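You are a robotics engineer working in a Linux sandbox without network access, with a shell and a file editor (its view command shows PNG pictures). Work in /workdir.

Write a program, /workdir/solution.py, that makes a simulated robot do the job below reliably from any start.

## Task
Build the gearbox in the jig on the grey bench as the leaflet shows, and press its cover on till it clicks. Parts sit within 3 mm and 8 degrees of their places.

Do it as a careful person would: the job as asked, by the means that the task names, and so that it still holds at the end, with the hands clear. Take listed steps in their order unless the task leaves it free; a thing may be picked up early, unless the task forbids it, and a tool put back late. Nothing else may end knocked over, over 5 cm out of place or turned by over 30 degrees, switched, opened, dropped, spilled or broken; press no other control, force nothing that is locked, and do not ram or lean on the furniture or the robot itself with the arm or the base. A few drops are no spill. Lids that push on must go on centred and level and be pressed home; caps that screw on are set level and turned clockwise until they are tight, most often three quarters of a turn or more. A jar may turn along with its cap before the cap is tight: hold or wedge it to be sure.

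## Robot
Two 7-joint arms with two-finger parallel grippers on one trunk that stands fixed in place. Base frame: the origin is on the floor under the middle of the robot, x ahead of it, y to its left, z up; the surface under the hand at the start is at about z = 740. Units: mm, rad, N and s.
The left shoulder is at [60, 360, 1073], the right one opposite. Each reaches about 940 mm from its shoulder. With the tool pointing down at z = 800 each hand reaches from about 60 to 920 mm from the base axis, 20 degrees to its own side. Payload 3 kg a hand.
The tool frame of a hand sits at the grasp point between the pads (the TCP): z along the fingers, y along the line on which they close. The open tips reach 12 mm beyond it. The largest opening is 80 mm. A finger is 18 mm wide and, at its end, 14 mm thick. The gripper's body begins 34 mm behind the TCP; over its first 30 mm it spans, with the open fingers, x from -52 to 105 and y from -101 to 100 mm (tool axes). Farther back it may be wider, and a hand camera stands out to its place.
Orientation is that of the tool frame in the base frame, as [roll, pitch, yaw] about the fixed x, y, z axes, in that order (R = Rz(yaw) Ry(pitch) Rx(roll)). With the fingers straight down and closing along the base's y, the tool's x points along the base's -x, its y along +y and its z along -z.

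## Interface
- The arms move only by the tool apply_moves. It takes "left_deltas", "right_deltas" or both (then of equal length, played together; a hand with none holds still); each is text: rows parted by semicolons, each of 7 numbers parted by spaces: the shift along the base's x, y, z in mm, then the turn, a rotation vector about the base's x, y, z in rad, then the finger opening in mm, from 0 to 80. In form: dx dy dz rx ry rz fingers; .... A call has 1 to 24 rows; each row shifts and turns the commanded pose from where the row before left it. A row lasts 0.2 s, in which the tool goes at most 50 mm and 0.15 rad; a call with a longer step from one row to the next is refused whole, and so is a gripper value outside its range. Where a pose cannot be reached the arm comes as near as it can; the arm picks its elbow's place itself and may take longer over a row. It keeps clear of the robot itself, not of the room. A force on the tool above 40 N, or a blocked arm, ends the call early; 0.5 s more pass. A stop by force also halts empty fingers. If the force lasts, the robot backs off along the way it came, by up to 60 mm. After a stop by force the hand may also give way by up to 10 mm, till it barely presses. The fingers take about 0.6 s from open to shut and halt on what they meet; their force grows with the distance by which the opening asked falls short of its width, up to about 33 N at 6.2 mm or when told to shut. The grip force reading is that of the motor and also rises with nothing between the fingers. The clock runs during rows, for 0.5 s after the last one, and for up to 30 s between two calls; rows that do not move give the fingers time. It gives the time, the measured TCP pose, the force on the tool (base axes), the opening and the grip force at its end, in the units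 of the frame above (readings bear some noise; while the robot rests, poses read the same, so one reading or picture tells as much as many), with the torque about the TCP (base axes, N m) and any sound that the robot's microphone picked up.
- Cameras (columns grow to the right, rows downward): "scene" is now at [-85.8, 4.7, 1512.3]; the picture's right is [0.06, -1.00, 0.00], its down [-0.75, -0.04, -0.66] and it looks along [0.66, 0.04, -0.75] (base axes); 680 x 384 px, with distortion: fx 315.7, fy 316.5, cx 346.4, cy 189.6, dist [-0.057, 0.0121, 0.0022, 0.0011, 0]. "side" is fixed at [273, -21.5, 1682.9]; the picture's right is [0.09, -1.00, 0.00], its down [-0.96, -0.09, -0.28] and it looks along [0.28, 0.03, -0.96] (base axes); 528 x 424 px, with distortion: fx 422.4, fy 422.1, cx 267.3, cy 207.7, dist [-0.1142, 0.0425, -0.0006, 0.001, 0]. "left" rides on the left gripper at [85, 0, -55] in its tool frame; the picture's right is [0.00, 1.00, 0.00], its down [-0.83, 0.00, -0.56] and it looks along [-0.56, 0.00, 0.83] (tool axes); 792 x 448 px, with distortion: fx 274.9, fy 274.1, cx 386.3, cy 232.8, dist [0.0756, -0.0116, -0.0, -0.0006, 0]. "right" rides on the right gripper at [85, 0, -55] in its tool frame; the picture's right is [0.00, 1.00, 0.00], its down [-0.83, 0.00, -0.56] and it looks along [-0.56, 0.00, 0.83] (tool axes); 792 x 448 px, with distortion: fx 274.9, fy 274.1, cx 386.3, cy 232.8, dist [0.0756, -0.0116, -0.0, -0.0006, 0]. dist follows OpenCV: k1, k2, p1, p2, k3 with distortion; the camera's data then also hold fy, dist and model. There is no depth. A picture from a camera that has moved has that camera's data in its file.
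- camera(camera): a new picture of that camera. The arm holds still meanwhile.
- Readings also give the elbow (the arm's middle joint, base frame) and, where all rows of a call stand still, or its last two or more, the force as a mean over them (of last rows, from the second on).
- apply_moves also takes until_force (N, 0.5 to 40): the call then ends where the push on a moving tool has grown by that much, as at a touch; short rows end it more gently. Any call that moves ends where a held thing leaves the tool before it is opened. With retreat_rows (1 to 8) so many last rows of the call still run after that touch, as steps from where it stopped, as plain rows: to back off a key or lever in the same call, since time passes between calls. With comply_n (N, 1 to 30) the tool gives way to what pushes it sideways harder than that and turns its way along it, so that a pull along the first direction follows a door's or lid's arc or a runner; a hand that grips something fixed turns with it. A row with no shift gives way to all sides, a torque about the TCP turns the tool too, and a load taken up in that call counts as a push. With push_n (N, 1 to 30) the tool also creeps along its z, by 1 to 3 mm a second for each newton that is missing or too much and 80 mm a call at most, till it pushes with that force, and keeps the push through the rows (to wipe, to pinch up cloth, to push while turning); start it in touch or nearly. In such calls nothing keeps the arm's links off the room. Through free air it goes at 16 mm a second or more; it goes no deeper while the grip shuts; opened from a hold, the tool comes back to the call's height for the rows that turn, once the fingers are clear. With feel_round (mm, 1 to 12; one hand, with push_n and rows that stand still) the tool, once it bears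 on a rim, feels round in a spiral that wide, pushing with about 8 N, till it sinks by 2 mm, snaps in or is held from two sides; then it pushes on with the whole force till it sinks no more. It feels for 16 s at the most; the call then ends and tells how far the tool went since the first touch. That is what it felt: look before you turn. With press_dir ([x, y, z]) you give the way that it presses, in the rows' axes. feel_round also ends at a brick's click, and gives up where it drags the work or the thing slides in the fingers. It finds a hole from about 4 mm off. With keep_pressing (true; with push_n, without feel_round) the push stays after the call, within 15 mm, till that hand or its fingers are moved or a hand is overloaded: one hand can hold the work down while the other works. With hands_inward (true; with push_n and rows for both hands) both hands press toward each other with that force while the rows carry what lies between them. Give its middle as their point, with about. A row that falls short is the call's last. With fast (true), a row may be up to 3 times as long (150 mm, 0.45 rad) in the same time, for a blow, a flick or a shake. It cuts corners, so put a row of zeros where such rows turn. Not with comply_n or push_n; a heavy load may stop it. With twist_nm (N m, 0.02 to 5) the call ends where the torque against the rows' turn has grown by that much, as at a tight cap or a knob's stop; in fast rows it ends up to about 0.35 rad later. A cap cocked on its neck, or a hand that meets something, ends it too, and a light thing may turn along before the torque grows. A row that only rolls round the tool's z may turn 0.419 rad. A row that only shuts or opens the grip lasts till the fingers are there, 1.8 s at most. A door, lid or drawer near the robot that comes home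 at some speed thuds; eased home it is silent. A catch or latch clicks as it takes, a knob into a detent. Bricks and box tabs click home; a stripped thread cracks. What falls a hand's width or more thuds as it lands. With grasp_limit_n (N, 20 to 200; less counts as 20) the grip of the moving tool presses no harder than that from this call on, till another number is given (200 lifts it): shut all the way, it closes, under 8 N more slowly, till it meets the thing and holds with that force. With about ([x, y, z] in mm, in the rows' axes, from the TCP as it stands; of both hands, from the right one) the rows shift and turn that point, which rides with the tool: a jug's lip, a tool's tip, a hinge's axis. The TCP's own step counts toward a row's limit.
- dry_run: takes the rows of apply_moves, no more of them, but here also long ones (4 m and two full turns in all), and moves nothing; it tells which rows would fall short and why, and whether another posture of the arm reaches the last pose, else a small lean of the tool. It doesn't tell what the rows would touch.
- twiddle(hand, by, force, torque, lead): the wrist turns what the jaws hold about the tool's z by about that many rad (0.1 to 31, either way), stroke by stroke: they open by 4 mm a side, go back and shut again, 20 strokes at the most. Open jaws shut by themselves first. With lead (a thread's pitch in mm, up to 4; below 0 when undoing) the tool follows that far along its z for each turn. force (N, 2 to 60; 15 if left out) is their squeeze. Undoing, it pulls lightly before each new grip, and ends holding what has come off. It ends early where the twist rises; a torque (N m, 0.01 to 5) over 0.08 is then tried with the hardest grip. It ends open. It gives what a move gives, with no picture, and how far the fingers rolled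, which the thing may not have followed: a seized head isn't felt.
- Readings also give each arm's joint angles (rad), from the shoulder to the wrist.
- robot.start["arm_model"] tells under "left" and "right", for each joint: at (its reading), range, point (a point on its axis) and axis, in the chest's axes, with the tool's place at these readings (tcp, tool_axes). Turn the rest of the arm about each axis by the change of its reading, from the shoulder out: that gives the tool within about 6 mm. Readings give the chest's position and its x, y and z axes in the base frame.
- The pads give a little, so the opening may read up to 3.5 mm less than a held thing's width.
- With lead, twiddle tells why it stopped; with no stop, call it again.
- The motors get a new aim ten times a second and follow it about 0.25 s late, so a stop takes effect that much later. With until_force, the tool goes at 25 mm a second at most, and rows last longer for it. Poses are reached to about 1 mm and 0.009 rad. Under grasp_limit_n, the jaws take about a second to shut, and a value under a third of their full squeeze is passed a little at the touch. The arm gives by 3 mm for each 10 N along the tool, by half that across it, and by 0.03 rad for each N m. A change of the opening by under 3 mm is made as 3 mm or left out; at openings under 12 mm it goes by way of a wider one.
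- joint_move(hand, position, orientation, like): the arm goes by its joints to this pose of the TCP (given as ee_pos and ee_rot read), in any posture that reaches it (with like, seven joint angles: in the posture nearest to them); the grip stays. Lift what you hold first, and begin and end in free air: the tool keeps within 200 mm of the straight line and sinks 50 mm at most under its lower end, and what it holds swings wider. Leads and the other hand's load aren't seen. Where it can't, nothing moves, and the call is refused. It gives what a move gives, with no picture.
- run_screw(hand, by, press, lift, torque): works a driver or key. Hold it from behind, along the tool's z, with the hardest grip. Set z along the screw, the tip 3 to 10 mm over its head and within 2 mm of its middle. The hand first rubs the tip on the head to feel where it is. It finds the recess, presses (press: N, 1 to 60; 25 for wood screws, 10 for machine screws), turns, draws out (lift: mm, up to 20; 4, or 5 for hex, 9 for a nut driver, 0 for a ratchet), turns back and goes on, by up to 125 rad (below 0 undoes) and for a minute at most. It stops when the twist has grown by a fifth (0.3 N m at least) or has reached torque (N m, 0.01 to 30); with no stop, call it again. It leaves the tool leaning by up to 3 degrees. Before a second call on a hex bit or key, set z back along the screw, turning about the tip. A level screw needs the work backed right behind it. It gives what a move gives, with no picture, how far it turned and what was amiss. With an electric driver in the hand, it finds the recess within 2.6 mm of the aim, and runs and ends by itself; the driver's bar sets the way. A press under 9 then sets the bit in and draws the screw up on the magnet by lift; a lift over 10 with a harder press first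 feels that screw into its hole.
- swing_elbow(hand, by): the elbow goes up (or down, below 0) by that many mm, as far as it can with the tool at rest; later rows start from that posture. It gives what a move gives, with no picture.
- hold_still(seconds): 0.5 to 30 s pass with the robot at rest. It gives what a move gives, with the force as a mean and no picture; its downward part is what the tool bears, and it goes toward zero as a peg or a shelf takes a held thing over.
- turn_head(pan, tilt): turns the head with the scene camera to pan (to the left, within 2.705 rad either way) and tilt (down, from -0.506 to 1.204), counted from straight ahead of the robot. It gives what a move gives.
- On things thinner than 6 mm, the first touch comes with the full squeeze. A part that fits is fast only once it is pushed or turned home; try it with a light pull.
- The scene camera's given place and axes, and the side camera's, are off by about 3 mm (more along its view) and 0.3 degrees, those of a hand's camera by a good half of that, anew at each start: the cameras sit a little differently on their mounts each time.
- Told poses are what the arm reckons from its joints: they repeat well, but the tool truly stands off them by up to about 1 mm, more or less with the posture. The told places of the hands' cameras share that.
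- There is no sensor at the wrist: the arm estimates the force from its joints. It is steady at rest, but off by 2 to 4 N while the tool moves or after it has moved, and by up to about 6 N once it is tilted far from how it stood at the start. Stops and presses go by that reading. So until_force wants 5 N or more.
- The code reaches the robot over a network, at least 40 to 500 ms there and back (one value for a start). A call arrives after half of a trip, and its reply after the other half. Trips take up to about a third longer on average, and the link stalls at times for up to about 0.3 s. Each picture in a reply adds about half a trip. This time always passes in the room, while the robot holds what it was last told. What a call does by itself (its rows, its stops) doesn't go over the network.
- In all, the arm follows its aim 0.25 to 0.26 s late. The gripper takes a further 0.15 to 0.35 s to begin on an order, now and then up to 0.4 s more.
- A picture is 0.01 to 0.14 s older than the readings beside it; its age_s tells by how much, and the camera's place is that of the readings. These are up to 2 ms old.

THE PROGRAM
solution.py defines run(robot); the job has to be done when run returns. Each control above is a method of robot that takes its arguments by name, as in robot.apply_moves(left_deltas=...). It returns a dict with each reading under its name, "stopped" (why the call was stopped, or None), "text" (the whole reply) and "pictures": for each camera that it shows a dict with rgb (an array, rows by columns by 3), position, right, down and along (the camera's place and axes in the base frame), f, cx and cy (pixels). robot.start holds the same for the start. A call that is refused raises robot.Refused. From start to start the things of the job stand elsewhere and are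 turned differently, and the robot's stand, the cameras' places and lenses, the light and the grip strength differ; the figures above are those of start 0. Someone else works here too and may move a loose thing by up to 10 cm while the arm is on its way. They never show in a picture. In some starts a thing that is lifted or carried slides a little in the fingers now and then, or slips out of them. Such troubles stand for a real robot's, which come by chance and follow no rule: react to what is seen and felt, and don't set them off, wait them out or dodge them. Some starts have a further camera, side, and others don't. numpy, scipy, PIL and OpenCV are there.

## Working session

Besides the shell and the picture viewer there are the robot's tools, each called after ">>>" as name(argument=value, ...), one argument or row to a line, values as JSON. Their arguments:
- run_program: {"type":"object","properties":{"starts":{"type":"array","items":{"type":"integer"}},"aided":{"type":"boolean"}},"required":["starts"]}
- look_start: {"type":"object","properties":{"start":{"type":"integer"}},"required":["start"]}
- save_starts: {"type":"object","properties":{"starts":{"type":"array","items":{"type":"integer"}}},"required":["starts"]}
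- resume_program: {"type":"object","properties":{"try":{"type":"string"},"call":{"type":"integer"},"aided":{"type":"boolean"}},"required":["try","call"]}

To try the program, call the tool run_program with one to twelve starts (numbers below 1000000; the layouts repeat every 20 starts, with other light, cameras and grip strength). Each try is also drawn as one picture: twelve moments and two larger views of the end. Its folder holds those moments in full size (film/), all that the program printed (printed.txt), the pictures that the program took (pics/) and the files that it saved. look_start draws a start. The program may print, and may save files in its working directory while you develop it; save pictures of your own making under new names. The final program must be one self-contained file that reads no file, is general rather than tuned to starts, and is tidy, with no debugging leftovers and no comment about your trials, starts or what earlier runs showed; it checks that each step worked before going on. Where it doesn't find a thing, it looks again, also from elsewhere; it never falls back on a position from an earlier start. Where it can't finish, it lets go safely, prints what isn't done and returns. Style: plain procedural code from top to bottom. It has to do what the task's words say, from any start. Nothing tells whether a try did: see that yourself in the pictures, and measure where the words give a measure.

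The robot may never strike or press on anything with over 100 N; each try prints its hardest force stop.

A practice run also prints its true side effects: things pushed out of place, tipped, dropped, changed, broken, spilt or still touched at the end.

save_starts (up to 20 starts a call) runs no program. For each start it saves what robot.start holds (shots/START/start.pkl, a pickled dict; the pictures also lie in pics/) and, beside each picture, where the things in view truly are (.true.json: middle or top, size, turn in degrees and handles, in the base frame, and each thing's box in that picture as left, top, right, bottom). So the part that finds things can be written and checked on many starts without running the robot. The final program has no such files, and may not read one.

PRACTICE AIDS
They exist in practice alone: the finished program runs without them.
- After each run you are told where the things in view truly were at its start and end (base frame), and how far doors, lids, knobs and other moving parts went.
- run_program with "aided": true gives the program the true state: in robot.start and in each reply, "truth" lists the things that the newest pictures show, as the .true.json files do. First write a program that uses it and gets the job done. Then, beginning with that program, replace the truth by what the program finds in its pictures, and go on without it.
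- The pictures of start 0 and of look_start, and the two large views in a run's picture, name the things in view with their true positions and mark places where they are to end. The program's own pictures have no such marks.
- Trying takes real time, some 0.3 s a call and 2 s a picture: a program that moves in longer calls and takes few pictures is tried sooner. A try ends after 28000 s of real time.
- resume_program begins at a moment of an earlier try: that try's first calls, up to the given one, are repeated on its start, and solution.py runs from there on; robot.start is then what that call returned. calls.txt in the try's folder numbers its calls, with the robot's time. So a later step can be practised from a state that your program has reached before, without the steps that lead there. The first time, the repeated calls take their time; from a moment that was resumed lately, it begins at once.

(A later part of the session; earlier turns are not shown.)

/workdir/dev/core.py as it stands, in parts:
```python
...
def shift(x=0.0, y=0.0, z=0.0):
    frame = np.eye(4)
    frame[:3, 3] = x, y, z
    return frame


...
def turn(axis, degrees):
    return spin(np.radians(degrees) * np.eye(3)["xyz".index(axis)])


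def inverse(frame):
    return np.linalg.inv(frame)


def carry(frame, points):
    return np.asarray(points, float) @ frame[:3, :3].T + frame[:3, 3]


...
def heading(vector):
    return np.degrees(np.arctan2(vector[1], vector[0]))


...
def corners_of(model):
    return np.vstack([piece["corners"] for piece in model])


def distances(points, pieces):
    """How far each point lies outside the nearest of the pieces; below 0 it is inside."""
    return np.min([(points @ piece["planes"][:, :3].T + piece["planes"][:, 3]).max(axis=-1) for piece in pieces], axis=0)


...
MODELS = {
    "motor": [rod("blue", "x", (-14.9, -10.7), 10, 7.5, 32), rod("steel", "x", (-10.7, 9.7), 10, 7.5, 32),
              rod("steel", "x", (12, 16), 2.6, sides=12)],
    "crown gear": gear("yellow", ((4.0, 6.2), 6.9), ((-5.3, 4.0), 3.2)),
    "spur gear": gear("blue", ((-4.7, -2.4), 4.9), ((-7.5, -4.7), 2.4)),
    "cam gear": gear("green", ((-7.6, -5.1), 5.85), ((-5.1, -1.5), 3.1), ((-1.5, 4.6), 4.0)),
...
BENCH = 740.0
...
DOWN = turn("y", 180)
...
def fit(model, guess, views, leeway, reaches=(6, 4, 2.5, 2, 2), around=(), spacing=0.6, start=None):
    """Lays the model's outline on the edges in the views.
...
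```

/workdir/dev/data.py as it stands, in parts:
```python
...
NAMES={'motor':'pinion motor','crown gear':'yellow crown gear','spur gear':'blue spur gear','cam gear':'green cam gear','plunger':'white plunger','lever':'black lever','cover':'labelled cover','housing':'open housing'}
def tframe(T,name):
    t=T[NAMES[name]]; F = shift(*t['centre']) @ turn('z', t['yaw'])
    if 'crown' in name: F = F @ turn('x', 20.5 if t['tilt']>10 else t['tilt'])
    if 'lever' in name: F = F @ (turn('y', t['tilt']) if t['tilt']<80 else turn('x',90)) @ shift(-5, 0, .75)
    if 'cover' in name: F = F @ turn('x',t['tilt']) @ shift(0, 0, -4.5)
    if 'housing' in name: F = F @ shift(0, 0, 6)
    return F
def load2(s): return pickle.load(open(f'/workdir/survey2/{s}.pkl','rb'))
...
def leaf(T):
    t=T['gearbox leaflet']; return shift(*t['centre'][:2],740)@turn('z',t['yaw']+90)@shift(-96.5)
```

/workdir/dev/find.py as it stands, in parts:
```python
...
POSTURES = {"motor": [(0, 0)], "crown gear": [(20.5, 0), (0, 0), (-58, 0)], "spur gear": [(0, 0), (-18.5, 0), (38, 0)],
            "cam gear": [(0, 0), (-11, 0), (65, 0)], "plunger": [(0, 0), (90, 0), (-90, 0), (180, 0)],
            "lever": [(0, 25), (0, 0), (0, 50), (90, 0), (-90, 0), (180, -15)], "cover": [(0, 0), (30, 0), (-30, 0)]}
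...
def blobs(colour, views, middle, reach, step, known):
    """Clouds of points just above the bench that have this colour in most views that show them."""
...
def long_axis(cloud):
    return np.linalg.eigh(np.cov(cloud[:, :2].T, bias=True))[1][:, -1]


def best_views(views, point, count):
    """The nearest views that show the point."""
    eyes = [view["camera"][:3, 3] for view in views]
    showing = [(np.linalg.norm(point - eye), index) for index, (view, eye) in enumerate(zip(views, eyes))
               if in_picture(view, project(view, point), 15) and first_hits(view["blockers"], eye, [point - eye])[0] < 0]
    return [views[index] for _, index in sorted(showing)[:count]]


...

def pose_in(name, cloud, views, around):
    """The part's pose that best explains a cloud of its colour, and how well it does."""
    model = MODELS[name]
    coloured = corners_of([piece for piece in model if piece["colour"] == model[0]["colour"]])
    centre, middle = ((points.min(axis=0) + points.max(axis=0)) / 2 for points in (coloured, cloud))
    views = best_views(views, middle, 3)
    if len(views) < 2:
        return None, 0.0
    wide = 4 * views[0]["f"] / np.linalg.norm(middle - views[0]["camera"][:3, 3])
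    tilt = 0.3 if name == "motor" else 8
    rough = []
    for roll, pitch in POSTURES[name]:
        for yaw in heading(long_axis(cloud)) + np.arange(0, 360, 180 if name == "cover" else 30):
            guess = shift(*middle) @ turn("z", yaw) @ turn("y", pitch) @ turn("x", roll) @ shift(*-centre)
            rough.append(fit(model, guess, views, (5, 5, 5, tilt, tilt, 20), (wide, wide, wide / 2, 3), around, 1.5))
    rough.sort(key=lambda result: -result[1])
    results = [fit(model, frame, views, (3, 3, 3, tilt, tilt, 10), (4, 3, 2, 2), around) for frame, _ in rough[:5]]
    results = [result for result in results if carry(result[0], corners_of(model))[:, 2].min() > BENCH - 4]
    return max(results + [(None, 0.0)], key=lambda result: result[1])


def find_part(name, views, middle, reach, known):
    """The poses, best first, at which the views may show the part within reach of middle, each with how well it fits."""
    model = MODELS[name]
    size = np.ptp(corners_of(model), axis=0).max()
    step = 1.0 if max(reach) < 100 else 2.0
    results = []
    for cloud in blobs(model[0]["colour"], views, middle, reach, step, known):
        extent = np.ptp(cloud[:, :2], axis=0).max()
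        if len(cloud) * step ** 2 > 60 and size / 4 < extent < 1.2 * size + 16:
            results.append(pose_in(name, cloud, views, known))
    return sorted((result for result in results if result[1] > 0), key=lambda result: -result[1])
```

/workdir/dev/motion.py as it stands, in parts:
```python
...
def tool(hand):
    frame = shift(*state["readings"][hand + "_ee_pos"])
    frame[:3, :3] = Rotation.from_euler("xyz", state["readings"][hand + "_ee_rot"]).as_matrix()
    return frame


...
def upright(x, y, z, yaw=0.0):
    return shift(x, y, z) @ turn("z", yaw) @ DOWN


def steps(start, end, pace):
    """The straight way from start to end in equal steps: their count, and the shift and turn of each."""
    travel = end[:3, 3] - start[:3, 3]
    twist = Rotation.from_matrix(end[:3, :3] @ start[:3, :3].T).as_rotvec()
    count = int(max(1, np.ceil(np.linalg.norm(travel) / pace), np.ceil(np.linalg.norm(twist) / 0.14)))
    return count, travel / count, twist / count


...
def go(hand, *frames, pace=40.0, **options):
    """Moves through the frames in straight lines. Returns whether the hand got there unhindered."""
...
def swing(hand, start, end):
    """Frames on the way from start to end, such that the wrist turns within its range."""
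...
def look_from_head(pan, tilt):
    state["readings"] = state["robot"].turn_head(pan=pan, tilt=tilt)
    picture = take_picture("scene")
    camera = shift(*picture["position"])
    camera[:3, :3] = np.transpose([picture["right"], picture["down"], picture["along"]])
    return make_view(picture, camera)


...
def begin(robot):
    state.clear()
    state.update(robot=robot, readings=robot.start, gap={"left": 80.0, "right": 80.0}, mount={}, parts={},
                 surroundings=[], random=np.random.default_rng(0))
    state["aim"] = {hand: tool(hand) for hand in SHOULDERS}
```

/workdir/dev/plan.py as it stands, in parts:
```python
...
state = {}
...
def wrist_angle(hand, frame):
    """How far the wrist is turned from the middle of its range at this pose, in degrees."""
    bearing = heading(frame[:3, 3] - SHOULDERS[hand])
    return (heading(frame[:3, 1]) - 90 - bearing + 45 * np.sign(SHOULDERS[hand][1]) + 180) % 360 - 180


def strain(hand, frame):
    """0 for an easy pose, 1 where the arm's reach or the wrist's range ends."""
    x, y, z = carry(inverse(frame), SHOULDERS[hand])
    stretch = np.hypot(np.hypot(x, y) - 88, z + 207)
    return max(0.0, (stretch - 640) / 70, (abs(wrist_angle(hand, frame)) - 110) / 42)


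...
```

```bash
cd /workdir; cat dev/data.py dev/viz.py; cat /tmp/t1.py /tmp/t4.py /tmp/t5.py; cat dev/dbg.py; cat dev/e3.py dev/e4.py dev/e5.py
```

```text
import sys; sys.path.insert(0,'/workdir/dev')
import pickle, numpy as np
from viz import *
def load(s):
    V,T,S,M=pickle.load(open(f'/workdir/survey/{s}.pkl','rb'))
    cam=np.eye(4); cam[:3,:3]=np.array([S['right'],S['down'],S['along']]).T; cam[:3,3]=S['position']
    return V,T,make_view(S,cam)
NAMES={'motor':'pinion motor','crown gear':'yellow crown gear','spur gear':'blue spur gear','cam gear':'green cam gear','plunger':'white plunger','lever':'black lever','cover':'labelled cover','housing':'open housing'}
def tframe(T,name):
    t=T[NAMES[name]]; F = shift(*t['centre']) @ turn('z', t['yaw'])
    if 'crown' in name: F = F @ turn('x', 20.5 if t['tilt']>10 else t['tilt'])
    if 'lever' in name: F = F @ (turn('y', t['tilt']) if t['tilt']<80 else turn('x',90)) @ shift(-5, 0, .75)
    if 'cover' in name: F = F @ turn('x',t['tilt']) @ shift(0, 0, -4.5)
    if 'housing' in name: F = F @ shift(0, 0, 6)
    return F
def load2(s): return pickle.load(open(f'/workdir/survey2/{s}.pkl','rb'))
def dd(a,b):
    d=difference(a,b); d[3:]*=57.3; return d
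def leaf(T):
    t=T['gearbox leaflet']; return shift(*t['centre'][:2],740)@turn('z',t['yaw']+90)@shift(-96.5)
import sys; sys.path.insert(0,'/workdir/dev')
import numpy as np, cv2
import core
from core import *
np.set_printoptions(precision=2, suppress=True, linewidth=170)
def zoom(view, target, w, h, s, marks=(), gamma=.75, right=None):
    """Virtual view centred on target with s px/mm; marks = list of (points, rgb)."""
    t=np.asarray(target,float); eye=view['camera'][:3,3]; d=t-eye; n=unit(d)
    r=unit(np.cross(n,[0,0,1.])) if right is None else unit(np.asarray(right,float)-n*(n@np.asarray(right,float)))
    dn=np.cross(n,r)
    U,V=np.meshgrid((np.arange(int(w*s))+.5)/s-w/2,(np.arange(int(h*s))+.5)/s-h/2)
    im=sample(view['rgb'],project(view,t+U[...,None]*r+V[...,None]*dn))
    im=(255*(im/255.)**gamma).astype(np.uint8)
    for P,c in marks:
        if len(P)==0: continue
        Q=np.asarray(P)-eye; Q=Q*(d@d)/(Q@d)[:,None]-d
        for a,b in zip((Q@r+w/2)*s-.5,(Q@dn+h/2)*s-.5):
            if 0<=a<im.shape[1]-1 and 0<=b<im.shape[0]-1: im[int(round(b)),int(round(a))]=c
    return im
def over(view, model, frame, w, h, s, around=(), target=None, **k):
    P=outline(model,frame,view,around,2.5/s)[0]
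    return zoom(view, frame[:3,3] if target is None else target, w,h,s,[(P,(0,255,255))],**k)
def flat(view, frame, w, h, s, gamma=.75):
    U,V=np.meshgrid((np.arange(int(w*s))+.5)/s-w/2,h/2-(np.arange(int(h*s))+.5)/s)
    im=sample(view['rgb'],project(view,carry(frame,np.stack([U,V,0*U],-1))))
    return (255*(im/255.)**gamma).astype(np.uint8)
def sheet(ims,cols,out='/tmp/a.png',labels=None):
    H=max(i.shape[0] for i in ims); W=max(i.shape[1] for i in ims)
    ims=[np.ascontiguousarray(np.pad(i,((0,H-i.shape[0]),(0,W-i.shape[1]),(0,0)))[:,:,::-1]) for i in ims]
    if labels:
        for i,l in zip(ims,labels): cv2.putText(i,str(l),(3,14),0,0.45,(0,255,255),1)
    while len(ims)%cols: ims.append(ims[0]*0)
    cv2.imwrite(out,np.vstack([np.hstack(ims[i:i+cols]) for i in range(0,len(ims),cols)]))
import sys; sys.path.insert(0,'/workdir/dev')
from data import *
import time
exec(open('/workdir/dev/find.py').read())
for s in range(20):
    V,T,S,C=load2(s)
    t0=time.time(); L=find_leaflets(S,V); t1=time.time()
    K,share=find_kit(V); t2=time.time()
    L.sort(key=lambda f:-f[1,3])
    print(s,len(V),'leaf',dd(leaf(T),L[0])[[0,1,5]],[ (f[:2,3].round().tolist(),round(heading(f[:,0]))) for f in L[1:]],'kit',dd(tframe(T,'housing'),K)[[0,1,5]] if K is not None else None,round(share,2),round(t1-t0,1),round(t2-t1,1))
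import sys; sys.path.insert(0,'/workdir/dev')
from data import *
import time
exec(open('/workdir/dev/find.py').read())
def err(n,F,T):
    G=tframe(T,n); c=(5,0,-.75) if n=='lever' else (0,0,4.5) if n=='cover' else (0,0,0)
    ax=1 if 'gear' in n else 0
    return '%4.1f %3.0f/%3.0f'%(np.linalg.norm(carry(F,c)-carry(G,c)),np.degrees(np.arccos(np.clip(F[:3,ax]@G[:3,ax],-1,1))),np.degrees(np.arccos(np.clip(F[:3,2]@G[:3,2],-1,1))) if ax==0 else 0)
mode=sys.argv[1]
R={}
for s in map(int,sys.argv[2:]):
    V,T,S,C=load2(s)
    H=tframe(T,'housing'); known=placed(KIT+HOUSING,H); L=leaf(T)
    out=[]; t0=time.time()
    for n in MODELS:
        c=np.array(T[NAMES[n]]['centre'])
        r=find_part(n,V,(610,0),(260,440),known) if mode=='s' else find_part(n,C[n],c[:2]+(4,-3),(75,75) if n=='cover' else (35,35),known)
        R[s,n]=r
        out.append(f'{n[:3]} '+(err(n,r[0][0],T)+' '+'/'.join('%.2f'%x[1] for x in r[:2]) if r else 'none'))
    print('%2d %2.0fs'%(s,time.time()-t0),' | '.join(out),flush=True)
pickle.dump(R,open(f'/tmp/R{mode}.pkl','wb'))
import sys; sys.path.insert(0,'/workdir/dev')
from data import *
exec(open('/workdir/dev/find.py').read())
R=pickle.load(open('/tmp/Rc.pkl','rb'))
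ims=[];lab=[]
for s,n in ((3,'cover'),(4,'cover'),(12,'cover'),(19,'cover'),(7,'motor'),(9,'motor'),(1,'motor'),(5,'lever'),(3,'lever')):
    V,T,S,C=load2(s); H=tframe(T,'housing'); known=placed(KIT+HOUSING,H)
    c=np.array(T[NAMES[n]]['centre'])
    if n=='cover': print(s,[(len(b),np.ptp(b,axis=0)) for b in blobs('orange',C[n],c[:2],(75,75),1,known)])
    F=R[s,n][0][0] if R[s,n] else tframe(T,n)
    e=150 if n=='cover' else 70
    for v in C[n]: ims.append(over(v,MODELS[n],F,e,e*.6,260/e,target=c,right=-v['camera'][:3,0])); lab.append(f'{s} {n}')
sheet(ims,6,labels=lab)


import pickle
np.set_printoptions(precision=2, suppress=True, linewidth=170)
KEEP = []
def truth(name):
    for r in (state.get('pic', {}), state['readings'], state['robot'].start):
        for t in r.get('truth', []):
            if name in t['name'] and 'game' not in t['name']: return t
def dd(a, b):
    d = difference(a, b); d[3:] *= 57.3; return d
def force(h): return np.array(state['readings'][h + '_wrist_force'])
def take_picture(hand):
    state['pic'] = state["robot"].camera(camera=hand)
    return state['pic']["pictures"][hand]
def keep(tag, views, name, frame):
    KEEP.append((tag, [dict(v, maps={}) for v in views], name, frame))
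    pickle.dump(KEEP, open('keep.pkl', 'wb'))
def tframe(name):
    t = truth(name); F = shift(*t['centre']) @ turn('z', t['yaw'])
    if 'crown' in name: F = F @ turn('x', t['tilt'])
    if 'lever' in name: F = F @ turn('y', t['tilt']) @ shift(-5, 0, .75)
    if 'cover' in name: F = F @ shift(0, 0, -4.5)
    if 'housing' in name: F = F @ shift(0, 0, 6)
    return F
def tprint(name, H):
    t = truth(name)
    if t: print('   truth', name, carry(inverse(H), t['centre']), t['yaw'], t['tilt'])
def high(F, z=830):
    G = F.copy(); G[2, 3] = max(z, F[2, 3]); return G
def travel(h, F, z=830):
    ok = go(h, high(tool(h), z), *swing(h, high(tool(h), z), high(F, z)), F)
    if not ok: raise Exception('TRAVEL ' + state['readings']['text'][:300])
    return ok
def look_round(h, P, yaw, offs=((0, -50), (0, 50), (10, 0)), z=785):
    V = []
    for dx, dy in offs:
        F = shift(P[0], P[1], z) @ turn('z', yaw) @ shift(dx, dy, 0) @ DOWN
        (travel if not V else go)(h, F); V.append(look(h))
    return V
def find_housing(h, yaw=0):
    g = tframe('housing'); V = look_round(h, g[:3, 3], yaw, z=795)
    F, s = fit(HOUSING, g, V, (3, 3, 3, .05, .05, 1), around=placed(JIG, g), spacing=1.)
    print('housing', h, yaw, dd(g, F), round(s, 2)); keep('housing', V, 'housing', F)
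    return F
def start_up(robot, hands=('left', 'right')):
    begin(robot)
    for h, sg in (('left', 1), ('right', -1)):
        if h in hands:
            go(h, upright(400, sg * 420, 850)); print('cal', calibrate(h))
        go(h, upright(400, sg * 500, 1000))
def park(h):
    travel(h, upright(400, 500 if h == 'left' else -500, 1000), 900)
def run(robot):
    start_up(robot); h = 'left'
    H = find_housing(h, -90)
    a, b = pick(h, 'plunger', shift(2, 0, TIP - .5) @ turn('z', 180) @ DOWN, 7.5, spare=6)
    put(h, 'plunger', a, H, 7.3)
    a, b = pick(h, 'lever', shift(0, 0, TIP - .5) @ DOWN, 6.4, spare=6)
    put(h, 'lever', a, H, 4.3)
    keep('all', look_round(h, carry(H, [25, 0, 0]), 0, ((0, -30), (0, 30), (60, 0)), z=790), 'lever', H @ SEAT['lever'])
    park(h); h = 'right'
    g = tframe('cover')
    V = look_round(h, g[:3, 3], 0, ((-20, -60), (-20, 60), (-20, 0)), z=795) + look_round(h, g[:3, 3], 90, ((-40, 0), (-40, 50), (0, 50), (50, 0)), z=800)
    keep('cover', V, 'cover', g)
    travel(h, upright(480, -80, 900, 0), 900)
    for yaw in (0, 90):
        go(h, upright(480, -80, 900, yaw))
        travel('left', shift(480, 120, 1000) @ turn('z', -90) @ turn('y', -56) @ DOWN, 1000)
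        keep('hand%d' % yaw, [look('left')], 'housing', tool(h))
def run(robot):
    begin(robot); park('left'); h = 'right'
    travel(h, upright(400, -420, 850), 900); calibrate(h)
    grip(h, 80)
    H = find_housing(h, 90)
    g = tframe('cover'); V = look_round(h, g[:3, 3], 0, ((-20, -60), (-20, 60), (-10, 0)), z=795)
    F, s = fit(MODELS['cover'], g, V, [3] * 6, spacing=1); print(dd(g, F), s)
    grasp = shift(-3, 0, 1) @ turn('x', 9) @ shift(z=TIP) @ turn('z', 180) @ DOWN
    travel(h, shift(-40, 0, 25) @ F @ grasp); grip(h, 32); go(h, shift(0, 0, 13) @ F @ grasp); settle(h, inverse(grasp), F, (.5, .5, .5)); print(force(h), tool(h))
    print('gap', grip(h, 20), force(h)); go(h, shift(-5, 0, 20) @ tool(h), pace=6); go(h, shift(-50, 0, 30) @ tool(h))
    a = inverse(shift(-3, 0, TIP + 1) @ turn('z', 180) @ DOWN)
    v = look(h); F2, s = fit(MODELS['cover'], tool(h) @ a, [v], (1, .3, 2, 5, 3, 1), spacing=1); print('in hand', dd(tool(h) @ a, F2), s); keep('hand', [v], 'cover', F2)
    a = inverse(tool(h)) @ F2
    R = H @ shift(z=3)
    travel(h, shift(z=15) @ R @ inverse(a))
    settle(h, a, R, (.4, .3, .6)); keep('above', [look(h)], 'cover', tool(h) @ a)
    go(h, shift(z=-6) @ tool(h), until_force=5); print('set', dd(H, tool(h) @ a), force(h), state['readings']['text'])
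    grip(h, 32); go(h, shift(z=30) @ tool(h)); grip(h, 80)
    V = look_round(h, H[:3, 3], 0, ((-20, -50), (-20, 50), (0, 0)), z=795)
    F, s = fit(MODELS['cover'], H, V, (2, 2, 2, 2, 2, 2), spacing=1); print('lies', dd(H, F), s); keep('lies', V, 'cover', F); tprint('cover', H); tprint('housing', H)
    grip(h, 0)
    travel(h, H @ shift(-3, 0, TIP + 16) @ turn('z', 180) @ DOWN)
    go(h, shift(z=-12) @ tool(h), until_force=5); print('touch', tool(h)[2, 3] - H[2, 3] - TIP, force(h))
    for n in (6, 10, 15, 20, 25, 30):
        play(h, [[0] * 7] * 6, push_n=n); r = state['readings']
        print(n, tool(h)[2, 3] - H[2, 3] - TIP, force(h), {k: v for k, v in r.items() if 'sound' in k or 'hear' in k}, r['stopped'], 'click' in r['text'])
        if 'click' in r['text']: print(r['text'], list(r))
    go(h, shift(z=30) @ tool(h)); grip(h, 80)
    V = look_round(h, H[:3, 3], 0, ((-20, -50), (-20, 50), (0, 0)), z=795)
    F, s = fit(MODELS['cover'], H, V, (2, 2, 2, 2, 2, 2), spacing=1); print('pressed', dd(H, F), s); keep('pressed', V, 'cover', F); tprint('cover', H)
    park(h)
def run(robot):
    begin(robot)
    V = []; T = {}
    def shot(h):
        V.append(dict(look(h), hand=h, tool=tool(h)))
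        for t in state['pic'].get('truth', []): T[t['name']] = t
    for h, s in (('left', 1), ('right', -1)):
        go(h, upright(400, s * 420, 1000))
    for h, s in (('left', 1), ('right', -1)):
        go(h, upright(400, s * 420, 850)); calibrate(h); grip(h, 80)
        go(h, upright(430, s * 260, 950)); shot(h)
        go(h, shift(590, s * 260, 900) @ turn('y', 30) @ DOWN); shot(h)
        go(h, shift(590, s * 60, 900) @ turn('y', 30) @ DOWN); shot(h)
        go(h, upright(430, s * 60, 950)); shot(h)
        go(h, upright(400, s * 500, 1000))
    p = robot.camera(camera='scene')
    for t in p.get('truth', []): T[t['name']] = t
    pickle.dump((V, T, p['pictures']['scene'], state['mount']), open('survey.pkl', 'wb'))
```

```bash
cd /workdir; ls runs | tail -30; ls shots; cat shots/0/pics/*side.true.json | head -c 3500; ls start0/pics
```

```text
017_start10
017_start11
017_start12
017_start13
017_start14
017_start15
017_start16
017_start17
017_start18
017_start19
018_start0
018_start1
018_start2
018_start3
018_start4
018_start5
018_start6
018_start7
018_start8
018_start9
019_start10
019_start11
019_start12
019_start13
019_start14
019_start15
019_start16
019_start17
019_start18
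019_start19
0
1
10
11
12
13
14
15
16
17
18
19
2
3
4
5
6
7
8
9
{"time_s": 0.0, "things": [{"name": "pinion motor", "centre": [470.0, 147.0, 748.0], "size": [32.0, 20.0, 15.0], "yaw": 16.0, "tilt": 0, "foot_top_z": [740.0, 755.0], "box": [197, 228, 208, 243]}, {"name": "yellow crown gear", "centre": [730.0, 86.0, 745.0], "size": [13.0, 20.0, 13.0], "yaw": -7.0, "tilt": 22, "foot_top_z": [735.0, 755.0], "box": [237, 130, 245, 136]}, {"name": "blue spur gear", "centre": [575.0, 197.0, 760.0], "size": [9.0, 20.0, 9.0], "yaw": -90.0, "tilt": 0, "foot_top_z": [755.0, 765.0]}, {"name": "green cam gear", "centre": [575.0, 113.0, 760.0], "size": [11.0, 20.0, 11.0], "yaw": -90.0, "tilt": 0, "foot_top_z": [754.0, 766.0], "box": [219, 187, 224, 195]}, {"name": "white plunger", "centre": [575.0, -160.0, 757.0], "size": [30.0, 8.0, 7.0], "yaw": 90.0, "tilt": 0, "foot_top_z": [753.0, 760.0], "box": [333, 199, 347, 203]}, {"name": "black lever", "centre": [560.0, -256.0, 747.0], "size": [27.0, 6.0, 17.0], "yaw": 8.0, "tilt": 25, "foot_top_z": [733.0, 760.0], "box": [378, 206, 383, 217]}, {"name": "labelled cover", "centre": [715.0, -112.0, 744.0], "size": [110.0, 24.0, 9.0], "yaw": -69.0, "tilt": 0, "foot_top_z": [740.0, 749.0], "box": [299, 137, 340, 157]}, {"name": "open housing", "centre": [615.0, -20.0, 754.0], "size": [110.0, 24.0, 12.0], "yaw": -90.0, "tilt": 0, "foot_top_z": [748.0, 760.0], "box": [257, 172, 304, 186]}, {"name": "orange fish", "centre": [730.0, -360.0, 759.0], "size": [24.0, 24.0, 31.0], "yaw": -140.0, "tilt": 0, "foot_top_z": [744.0, 775.0]}, {"name": "pond disc", "centre": [600.0, -405.0, 754.0], "size": [130.0, 132.0, 28.0], "yaw": -90.0, "tilt": 0, "foot_top_z": [740.0, 768.0], "box": [439, 178, 470, 207]}, {"name": "orange fish", "centre": [730.0, -404.0, 759.0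], "size": [24.0, 24.0, 31.0], "yaw": -90.0, "tilt": 0, "foot_top_z": [744.0, 775.0]}, {"name": "gearbox leaflet", "centre": [891.0, 45.0, 873.0], "size": [420.0, 193.0, 265.0], "yaw": -83.0, "tilt": 0, "foot_top_z": [740.0, 1005.0], "box": [158, -17, 367, 115]}, {"name": "orange fish", "centre": [730.0, -448.0, 759.0], "size": [24.0, 24.0, 31.0], "yaw": -40.0, "tilt": 0, "foot_top_z": [744.0, 775.0]}, {"name": "purple fish", "centre": [730.0, -492.0, 759.0], "size": [24.0, 24.0, 31.0], "yaw": -115.0, "tilt": 0, "foot_top_z": [744.0, 775.0]}]}000_left.json
000_left.png
000_right.json
000_right.png
000_scene.json
000_scene.png
000_side.json
000_side.png
```

View /workdir/start0/pics/000_scene.png

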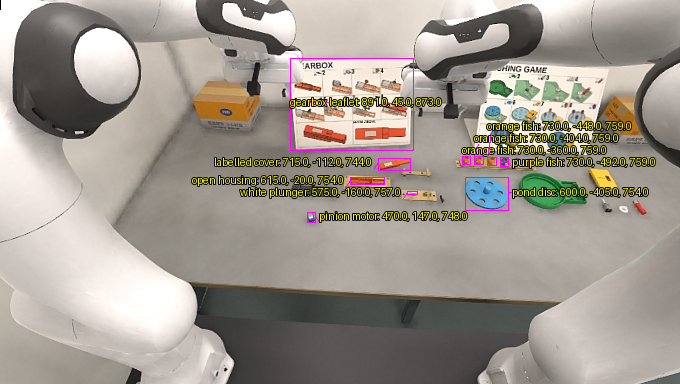

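```bash
cd /workdir; cat > /tmp/l.py <<'E'
import sys; sys.path.insert(0,'/workdir/dev')
from data import *
for s in range(20):
    V,T,S,C=load2(s)
    H=tframe(T,'housing'); L=leaf(T)
    o=[]
    for n in MODELS:
        t=T[NAMES[n]]; c=t['centre']
        if c[2]<752 or n=='cover': o.append('%s %d,%d,%d y%d t%d d%d'%(n[:3],*c,t['yaw'],t['tilt'],-carry(inverse(L),c)[0]))
    print(s,'H',H[:2,3].astype(int),'L',L[:2,3].astype(int),round(heading(L[:,0])),'|',' | '.join(o))
print(sorted(set(k for s in range(20) for k in load2(s)[1])))
E
OMP_NUM_THREADS=1 python /tmp/l.py; cat dev/e2.py; cat dev/e1.py | head -40
```

```text
0 H [615 -20] L [795  33] 7 | mot 470,147,748 y16 t0 d308 | cro 730,86,745 y-7 t22 d58 | lev 560,-256,747 y8 t25 d268 | cov 715,-112,744 y-69 t0 d97
1 H [665 -20] L [ 808 -117] 11 | mot 695,93,748 y-93 t0 d71 | cro 758,156,745 y-52 t22 d-2 | lev 648,-272,747 y60 t25 d186 | cov 725,-185,754 y-90 t0 d94
2 H [665  30] L [830 -30] -11 | mot 585,300,748 y87 t0 d303 | cro 727,32,745 y-119 t22 d113 | lev 524,-110,747 y-74 t25 d285 | cov 682,-182,744 y-82 t0 d116
3 H [ 715 -120] L [869 -27] -6 | mot 569,-112,748 y-70 t0 d289 | cro 655,-194,745 y126 t22 d195 | lev 700,-257,748 y-128 t8 d144 | cov 774,-324,754 y-92 t0 d63
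4 H [665  30] L [826  37] -12 | mot 583,64,748 y60 t0 d243 | cro 549,-114,745 y71 t26 d240 | lev 684,-160,747 y144 t25 d98 | cov 745,-130,750 y-91 t30 d45
5 H [615 -20] L [742 -10] -4 | mot 480,227,748 y81 t0 d278 | cro 521,-62,745 y-56 t22 d217 | lev 575,44,746 y-133 t53 d171 | cov 631,-185,744 y-94 t0 d99
6 H [615 -20] L [795 -64] 2 | mot 504,156,748 y102 t0 d283 | cro 735,118,745 y48 t22 d54 | lev 664,-25,743 y-146 t90 d130 | cov 740,-159,744 y-88 t0 d58
7 H [ 615 -120] L [ 795 -184] -5 | mot 540,194,748 y160 t0 d287 | cro 727,16,745 y161 t22 d86 | lev 682,-77,747 y-20 t25 d122 | cov 631,-274,744 y-96 t0 d156
8 H [615 -20] L [793 -54] 1 | mot 679,-17,748 y-135 t0 d113 | cro 714,106,745 y157 t26 d76 | lev 625,-214,747 y-122 t25 d171 | cov 736,-196,744 y-90 t0 d59
9 H [615  30] L [787  29] -7 | mot 442,298,748 y-120 t0 d375 | cro 737,90,745 y13 t26 d57 | lev 498,99,747 y-109 t25 d295 | cov 720,-37,744 y-95 t0 d58
10 H [715  80] L [832 125] 4 | mot 597,108,748 y-96 t0 d236 | cro 783,163,745 y127 t22 d46 | lev 699,-123,747 y87 t25 d150 | cov 737,-106,744 y-83 t0 d111
11 H [665  30] L [800  90] -6 | mot 700,175,748 y-172 t0 d108 | cro 600,126,745 y139 t22 d202 | lev 715,5,747 y1 t25 d75 | cov 674,-184,744 y-96 t0 d96
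12 H [715  30] L [859  49] -14 | mot 715,307,748 y-58 t0 d202 | cro 587,-59,745 y-1 t22 d238 | lev 717,-75,747 y-14 t25 d108 | cov 775,-135,754 y-90 t0 d37
13 H [615 -20] L [781  -3] -8 | mot 678,113,748 y133 t0 d118 | cro 719,-94,745 y68 t26 d49 | lev 634,-180,747 y36 t25 d121 | cov 675,-185,754 y-90 t0 d80
14 H [615 -20] L [759 -82] 12 | mot 515,97,748 y-17 t0 d202 | cro 548,-153,746 y128 t3 d221 | lev 513,-240,747 y118 t25 d274 | cov 675,-185,754 y-90 t0 d104
15 H [615 -20] L [753 -99] 3 | mot 518,-28,748 y33 t0 d231 | cro 649,150,745 y37 t26 d91 | lev 543,-69,747 y-176 t25 d208 | cov 676,-181,754 y-93 t0 d81
16 H [715 -20] L [898  65] -9 | mot 575,111,748 y-46 t0 d326 | cro 761,215,745 y145 t22 d159 | lev 792,82,747 y-133 t25 d108 | cov 777,-62,744 y-91 t0 d100
17 H [ 615 -120] L [ 787 -188] 5 | mot 460,-89,748 y70 t0 d317 | cro 686,-49,745 y88 t26 d89 | lev 484,-227,747 y48 t25 d306 | cov 724,-291,744 y-102 t0 d72
18 H [665 -20] L [834  81] 0 | mot 737,244,748 y-75 t0 d97 | cro 780,38,745 y-33 t22 d54 | lev 605,-54,747 y104 t25 d229 | cov 792,-155,744 y-95 t0 d42
19 H [615 -20] L [746  56] -4 | mot 696,-34,748 y-74 t0 d44 | cro 541,104,745 y150 t22 d208 | lev 484,-189,747 y29 t25 d244 | cov 696,-185,750 y-94 t30 d33
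['black lever', 'blue spur gear', 'fishing game leaflet', 'game motor', 'game tub', 'gearbox leaflet', 'green cam gear', 'labelled cover', 'open housing', 'orange fish', 'pinion motor', 'pond disc', 'purple fish', 'small parts carton', 'white plunger', 'yellow crown gear']
def run(robot):
    start_up(robot, ('left',)); h = 'left'
    H = find_housing(h, -90)
    grasp = shift(-2, 0, TIP - 2) @ DOWN
    a, b = pick(h, 'motor', grasp, 20)
    put(h, 'motor', a, H, 6.0)
    H = find_housing(h, -90)
    t = truth('crown'); tilt = 20.5 if t['tilt'] > 10 else 3
    flip = min((0, 180), key=lambda f: abs(wrist_angle(h, tframe('crown') @ turn('z', f) @ DOWN)))
    final = shift(2, 5.1, TIP + 3.6) @ turn('z', flip) @ DOWN
    grasp = shift(2, 5.1, 3.6) @ turn('x', -tilt * 0) @ shift(0, 0, TIP) @ turn('z', flip) @ DOWN
    a, b = pick(h, 'crown gear', grasp, 2.2, spare=6)
    put(h, 'crown gear', a, H, 3.4)
    a, b = pick(h, 'spur gear', shift(2, -3.55, TIP + 2.8) @ DOWN, 2.3, spare=6)
    put(h, 'spur gear', a, H, 4.5)
    a, b = pick(h, 'cam gear', shift(2, -1.5, TIP + 2.4) @ DOWN, 12.2, spare=6)
    put(h, 'cam gear', a, H, 3.4)
    print(np.array(state['log'])[:, :3].std(0))


SEAT = {'motor': shift(-37.6, 0, -3.2), 'crown gear': shift(-17.5, 0, -2.2), 'spur gear': shift(-9, 0, -2.2), 'cam gear': shift(-.5, 0, -2.2),
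        'plunger': shift(36, 0, -6) @ turn('z', 180), 'lever': shift(12.6, 5.2, -3), 'cover': shift(0, 0, 0)}
def pick(h, name, grasp, width, squeeze=3, spare=10, lee=(3, 3, 3, 3, 3, 3), final=None):
    g = tframe(name); yaw = heading(-(g @ grasp)[:3, 0])
    grip(h, 80)
    V = look_round(h, g[:3, 3], yaw, ((0, -40), (0, 40), (15, 0)), z=g[2, 3] + 35)
    F, s = fit(MODELS[name], g, V, lee); print(name, 'found', dd(g, F), round(s, 2)); keep('found', V, name, F)
    grip(h, width + spare)
    G = F @ grasp
    go(h, G @ shift(z=-15))
    n = len(state['log']); ok = settle(h, inverse(grasp), F, (.4, .4, .3)); print('  settle', ok, len(state['log']) - n, dd(F, tool(h) @ inverse(grasp)), force(h))
    held = inverse(tool(h)) @ F
    keep('before', [look(h)], name, F)
    if final is not None: held = inverse(final)
    elif 'crown' in name or 'spur' in name or 'cam' in name: held = inverse(grasp) @ shift(*(difference(inverse(grasp), held)[:3] * [1, 0, 1]))
    gap = grip(h, max(0, width - squeeze)); print('  gap', gap, state['readings'][h + '_finger_force'], force(h))
    go(h, shift(z=15) @ tool(h), pace=6); go(h, shift(z=25) @ tool(h))
    v = look(h); F2, s = fit(MODELS[name], tool(h) @ held, [v], (.5, .2, .5, 2, .1, 1) if 'gear' in name else (1, .2, 1, 2, 3, .5), spacing=.4)
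    print('  in hand', dd(tool(h) @ held, F2), round(s, 2), opening(h)); keep('hand', [v], name, F2)
    return held, inverse(tool(h)) @ F2
def put(h, name, held, H, tipz, off=(0, 0), spare=4):
    S = H @ SEAT[name] @ shift(*off)
    T = S @ inverse(held)
    R = shift(z=tipz) @ S
    print('  drop', R[2, 3] - S[2, 3])
    travel(h, shift(z=12) @ R @ inverse(held))
    v = look(h); F2, s = fit(HOUSING, H, [v], (2, 2, .05, .05, .05, 1), around=placed(JIG, H) + placed(MODELS[name], tool(h) @ held), spacing=1.)
    print('  housing again', dd(H, F2), round(s, 2))
    n = len(state['log']); ok = settle(h, held, R, (.4, .25, .5)); print('  settle', ok, len(state['log']) - n, dd(R, tool(h) @ held), force(h))
    keep('above', [look(h)], name, tool(h) @ held)
    grip(h, opening(h) + spare)
    go(h, shift(z=15) @ tool(h), pace=8); grip(h, 80)
    V = look_round(h, S[:3, 3], heading(-tool(h)[:3, 0]), ((20, -40), (20, 40), (50, 0)), z=795)
    F, s = fit(MODELS[name], S, V, (2, 2, 2, 4, 4, 4), around=placed(WALLS, H), spacing=.4)
    print('  seated', dd(H @ SEAT[name], F), round(s, 2)); keep('seated', V, name, F); tprint(name, H)
WALLS = (both_sides("", (-54.8, 17.4), (10.8, 12), (-12, 0)) + both_sides("", (17.4, 54.8), (8.1, 9.4), (-12, 0))
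         + both_sides("", (-26, 17), (8.5, 9.5), (-12, 0)))
```

```bash
cd /workdir; python - <<'E'
s=open('dev/find.py').read()
old=s[s.index('def pose_in'):]
new='''def pose_in(name, cloud, views, around):
    """The part's pose that best explains a cloud of its colour, and how well it does."""
    model = MODELS[name]
    coloured = corners_of([piece for piece in model if piece["colour"] == model[0]["colour"]])
    centre, middle = ((points.min(axis=0) + points.max(axis=0)) / 2 for points in (coloured, cloud))
    views = best_views(views, middle, 3)
    if len(views) < 2:
        return None, 0.0
    wide = 4 * views[0]["f"] / np.linalg.norm(middle - views[0]["camera"][:3, 3])
    tilt = 0.3 if name == "motor" else 8
    rough = []
    for roll, pitch in POSTURES[name]:
        for yaw in heading(long_axis(cloud)) + np.arange(0, 360, 180 if name == "cover" else 30):
            guess = shift(*middle) @ turn("z", yaw) @ turn("y", pitch) @ turn("x", roll) @ shift(*-centre)
            height = lowest(model, guess) - BENCH
            for sink in (0, height) if 2 < abs(height) < 12 else (0,):
                rough.append(fit(model, shift(z=-sink) @ guess, views, (5, 5, 5, tilt, tilt, 20),
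                                 (wide, wide, wide / 2, 3), around, 1.5))
    rough.sort(key=lambda result: -result[1])
    results = [fit(model, frame, views, (3, 3, 3, tilt, tilt, 10), (4, 3, 2, 2), around) for frame, _ in rough[:5]]
    results = [result for result in results if lowest(model, result[0]) > BENCH - 4]
    return max(results + [(None, 0.0)], key=lambda result: result[1])


def find_part(name, views, middle, reach, known):
    """The poses, best first, at which the views may show the part within reach of middle, each with how well it fits."""
    model = MODELS[name]
    size = np.ptp(corners_of(model), axis=0).max()
    step = 1.0 if max(reach) < 100 else 2.0
    results = []
    for cloud in blobs(model[0]["colour"], views, middle, reach, step, known):
        extent = np.ptp(cloud[:, :2], axis=0).max()
        if len(cloud) * step ** 2 > 60 and size / 4 < extent < 1.2 * size + 16:
            results.append(pose_in(name, cloud, views, known))
    return sorted((result for result in results if result[1] > 0), key=lambda result: -result[1])
'''
open('dev/find.py','w').write(s.replace(old,new))
s=open('dev/core.py').read()
s=s.replace('''def distances(points''','''def lowest(model, frame):
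    return carry(frame, corners_of(model))[:, 2].min()


def distances(points''')
open('dev/core.py','w').write(s)
E
export OMP_NUM_THREADS=1; (python /tmp/t4.py c 0 1 2 3 4 5 6 7 8 9 > /tmp/o1 &  python /tmp/t4.py c 10 11 12 13 14 15 16 17 18 19 > /tmp/o2; wait); cat /tmp/o1 /tmp/o2
```

```text
 0 20s mot  1.4   1/  1 0.67 | cro  1.1   1/  0 0.97 | spu  0.7   1/  0 0.94 | cam  0.7   1/  0 0.67 | plu  0.2   1/  1 0.94 | lev  0.9   1/  1 0.88/0.23 | cov  0.6   0/  0 0.98
 1 17s mot  0.7   0/  0 0.72 | cro  0.6   1/  0 0.89 | spu  0.2   1/  0 0.93 | cam  0.2   1/  0 0.84 | plu  0.2   0/  1 0.92 | lev  0.6   0/  0 0.86 | cov  1.0   0/  0 0.95
 2 17s mot  1.1   1/  0 0.63 | cro  0.5   2/  0 0.95 | spu  0.8   1/  0 0.89 | cam  0.6   1/  0 0.73 | plu  0.6   0/  1 0.93 | lev  0.9   3/  3 0.91 | cov  1.1   1/  1 0.98
 3 17s mot  1.5   1/  0 0.61 | cro  0.2   1/  0 0.93 | spu  0.5   0/  0 0.94 | cam  0.5   2/  0 0.72 | plu  0.1   1/  1 0.95 | lev  0.6   1/  1 0.86 | cov  1.4   0/  0 0.94
 4 22s mot  1.8   0/  0 0.66 | cro  0.7   5/  0 0.87 | spu  1.2   1/  0 0.95 | cam  1.1   0/  0 0.85 | plu  0.5   1/  2 0.93 | lev  0.8   1/  2 0.87/0.25 | cov  0.9   1/ 60 0.90
 5 15s mot  1.0   0/  0 0.70 | cro  0.4   1/  0 0.92 | spu  0.4   2/  0 0.95 | cam  0.8   1/  0 0.88 | plu  0.4   0/  1 0.91 | lev  0.5  36/ 59 0.79 | cov  1.0   0/  0 0.98
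 6 16s mot  1.6   0/  0 0.62 | cro  0.5   2/  0 0.86 | spu  0.5   0/  0 0.94 | cam  0.4   0/  0 0.83 | plu  0.3   0/  1 0.92 | lev  0.8   3/179 0.84 | cov  1.5   0/  0 0.98
 7 15s mot  1.5   0/  0 0.57 | cro  1.1   2/  0 0.90 | spu  0.8   1/  0 0.94 | cam  0.7   1/  0 0.72 | plu  1.7   0/  1 0.98 | lev  1.3   1/  1 0.59 | cov 13.5   2/  5 0.45
 8 16s mot  2.2   0/  0 0.64 | cro  0.4   4/  0 0.90 | spu  0.5   2/  0 0.91 | cam  1.0   0/  0 0.80 | plu  0.7   0/  1 0.92 | lev  1.0   2/  3 0.91 | cov  1.0   0/  0 0.98
 9 17s mot  2.3   0/  0 0.74 | cro  0.8   5/  0 0.98 | spu  0.5   0/  0 0.89 | cam  0.6   1/  0 0.82 | plu  0.6   0/  2 0.93 | lev  1.0   1/  1 0.97 | cov  1.0   0/  0 0.98
10 17s mot  1.5   1/  0 0.66 | cro  0.9   1/  0 0.89 | spu  1.2   0/  0 0.92 | cam  1.1   1/  0 0.72 | plu  0.2   1/  2 0.95 | lev  1.1   0/  1 0.74 | cov  0.7   0/  0 0.98
11 17s mot  2.2   1/  0 0.66 | cro  0.6   1/  0 0.92 | spu  0.4   1/  0 0.92 | cam  0.4   1/  0 0.80 | plu  0.8   1/  1 0.95 | lev  0.3   1/  1 0.78 | cov  1.5   1/  0 0.93
12 34s mot  1.2   1/  0 0.72 | cro  0.9   4/  0 0.91 | spu  0.4   1/  0 0.89 | cam  0.6   0/  0 0.73 | plu  0.3   0/  1 0.96 | lev  0.8   1/  1 0.63/0.39 | cov  1.4   1/  1 0.96
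13 19s mot  1.9   0/  0 0.57 | cro  0.9   6/  0 0.88 | spu  0.6   1/  0 0.88 | cam  0.6   0/  0 0.73 | plu  0.5   1/  1 0.96 | lev  0.8   1/  1 0.84 | cov  0.7   0/  0 0.98
14 19s mot  1.3   0/  0 0.77 | cro  0.7   1/  0 0.94 | spu  0.5   0/  0 0.89 | cam  0.3   1/  0 0.80 | plu  0.9   0/  2 0.87/0.45 | lev  0.8   0/  0 0.96 | cov  0.8   0/  0 0.98
15 24s mot  0.8   1/  0 0.71 | cro  1.2   6/  0 0.91 | spu  0.8   0/  0 0.95 | cam  0.9   1/  0 0.75 | plu  0.5   1/  1 0.95 | lev  0.6   4/  4 0.86/0.38 | cov  1.0   0/  0 0.97
16 16s mot  1.4   0/  0 0.62 | cro  1.5   2/  0 0.80 | spu  1.1   1/  0 0.92 | cam  1.3   0/  0 0.79 | plu  0.1   0/  0 0.95 | lev  2.0   3/  2 0.87 | cov  1.0   0/  1 0.97
17 16s mot  1.4   1/  1 0.49 | cro  0.6   6/  0 0.82 | spu  0.4   1/  0 0.94 | cam  0.6   1/  0 0.84 | plu  0.7   0/  2 0.90 | lev  0.9   0/  0 0.76 | cov  1.4   1/  1 0.95
18 18s mot  1.6   1/  0 0.61 | cro  1.0   2/  0 0.91 | spu  0.4   0/  0 0.90 | cam  0.3   1/  0 0.82 | plu  0.3   0/  1 0.94 | lev  1.1   0/  0 0.82 | cov  0.8   0/  1 0.98
19 18s mot  1.1   0/  0 0.82 | cro  0.3   2/  0 0.95 | spu  0.6   1/  0 0.94 | cam  0.4   1/  0 0.83 | plu  0.9   0/  1 0.95 | lev  1.1   0/  0 0.90 | cov  1.5   0/ 60 0.96
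```

```bash
cd /workdir; grep -n "lowest" dev/*.py; ls runs/012_start15 runs/012_start15/pics | head -30; cat runs/015_start15/printed.txt | head -30
```

```text
dev/core.py:87:def lowest(model, frame):
dev/find.py:102:            height = lowest(model, guess) - BENCH
dev/find.py:108:    results = [result for result in results if lowest(model, result[0]) > BENCH - 4]
runs/012_start15:
calls.txt
film
film.png
keep.pkl
pics
printed.txt
solution.py

runs/012_start15/pics:
000_left.json
000_left.png
000_right.json
000_right.png
000_scene.json
000_scene.png
000_side.json
000_side.png
003_left.json
003_left.png
006_left.json
006_left.png
011_left.json
011_left.png
013_left.json
013_left.png
015_left.json
015_left.png
020_left.json
020_left.png
housing right 90 [ 0.56  0.84  0.72 -0.01  0.01 -0.09] 0.8
[-0.33  0.52  0.73 -0.25  0.17 -0.04] 0.9661952861533838
[-0.5  2.1  0.1] [[  -0.05   -0.99    0.15  674.5 ]
 [  -1.      0.05   -0.   -177.8 ]
 [  -0.01   -0.15   -0.99  763.4 ]
 [   0.      0.      0.      1.  ]]
gap 23.8 [-0.7  2.1  0. ]
in hand [-0.41 -0.63  0.52 -7.73 -0.04  0.11] 0.9111689584430798
set [-0.85  0.31  0.73 -0.24 -0.17  0.07] [0.4 0.7 0.2] t: 396.2
left_ee_pos: [400.7, 499.9, 1000.6]
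left_ee_rot: [-3.138, -0.002, 3.142]
left_wrist_force: [0.6, 1.1, -2.5]
left_moment: [-0.25, 0.33, -0.16]
left_finger_gap: 79.6
left_finger_force: 0.1
left_joint angles: [0.368, -0.616, -0.77, 2.705, -0.504, 0.972, 0.002]
left_elbow: [-45.0, 462.1, 1365.0]
right_ee_pos: [614.1, -16.1, 774.3]
right_ee_rot: [-3.011, -0.002, -1.573]
right_wrist_force: [0.4, 0.7, 0.2]
right_moment: [-0.06, 0.07, -0.21]
right_finger_gap: 23.8
right_finger_force: 22.2
right_joint angles: [0.281, 0.756, 0.279, 1.841, -0.539, 0.508, -0.627]
right_elbow: [317.0, -262.0, 1248.1]
right joints allow a turn about the tool's z of: [3.665, -3.316]
chest position: [-0.0, 0.2, 1072.9]
chest axes: [[1.0, 0.0, 0.0], [0.0, 1.0, 0.0], [0.0, 0.0, 1.0]]
head pan, tilt: [-0.005, 0.833]
stopped in row 2 (right hand): the force on the tool changed by as much as was asked; the commanded pose now lies on the row's line, as far along as the tool got
```

```bash
cd /workdir; cat > dev/e7.py <<'E'

np.set_printoptions(precision=2, suppress=True, linewidth=170)
def dry(hand, *frames):
    rows, start = [], tool(hand)
    for f in frames:
        n, a, b = steps(start, f, 1e9); rows.append([*(a * n), *(b * n), 80]); start = f
    r = state['robot'].dry_run(**{hand + '_deltas': "; ".join(" ".join("%.4f" % v for v in row) for row in rows)})
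    return r
def run(robot):
    begin(robot)
    for h, s in (('left', 1), ('right', -1)): go(h, upright(400, s * 420, 1000))
    print('park', go('right', upright(330, -600, 950)))
    r = dry('left', upright(600, 0, 800, -90), upright(600, 0, 770, -90)); print(r)
    r = dry('left', upright(600, 0, 800, 60), upright(600, 0, 770, 120), upright(1200, 0, 770, 120)); print(r)
    for yaw in range(-180, 180, 30):
        P = shift(480, 0, 790) @ turn('z', yaw) @ turn('y', 62) @ DOWN
        U = upright(480, 0, 850, yaw)
        r = dry('left', *swing('left', tool('left'), U), P)
        print(yaw, round(strain('left', P), 2), round(wrist_angle('left', P)), r['text'][:230].replace('\n', ' / '))
    look_from_head(-0.15, 0.8)
E
cat dev/core.py dev/find.py dev/plan.py dev/motion.py dev/e7.py > solution.py
```

```text
(no output)
```

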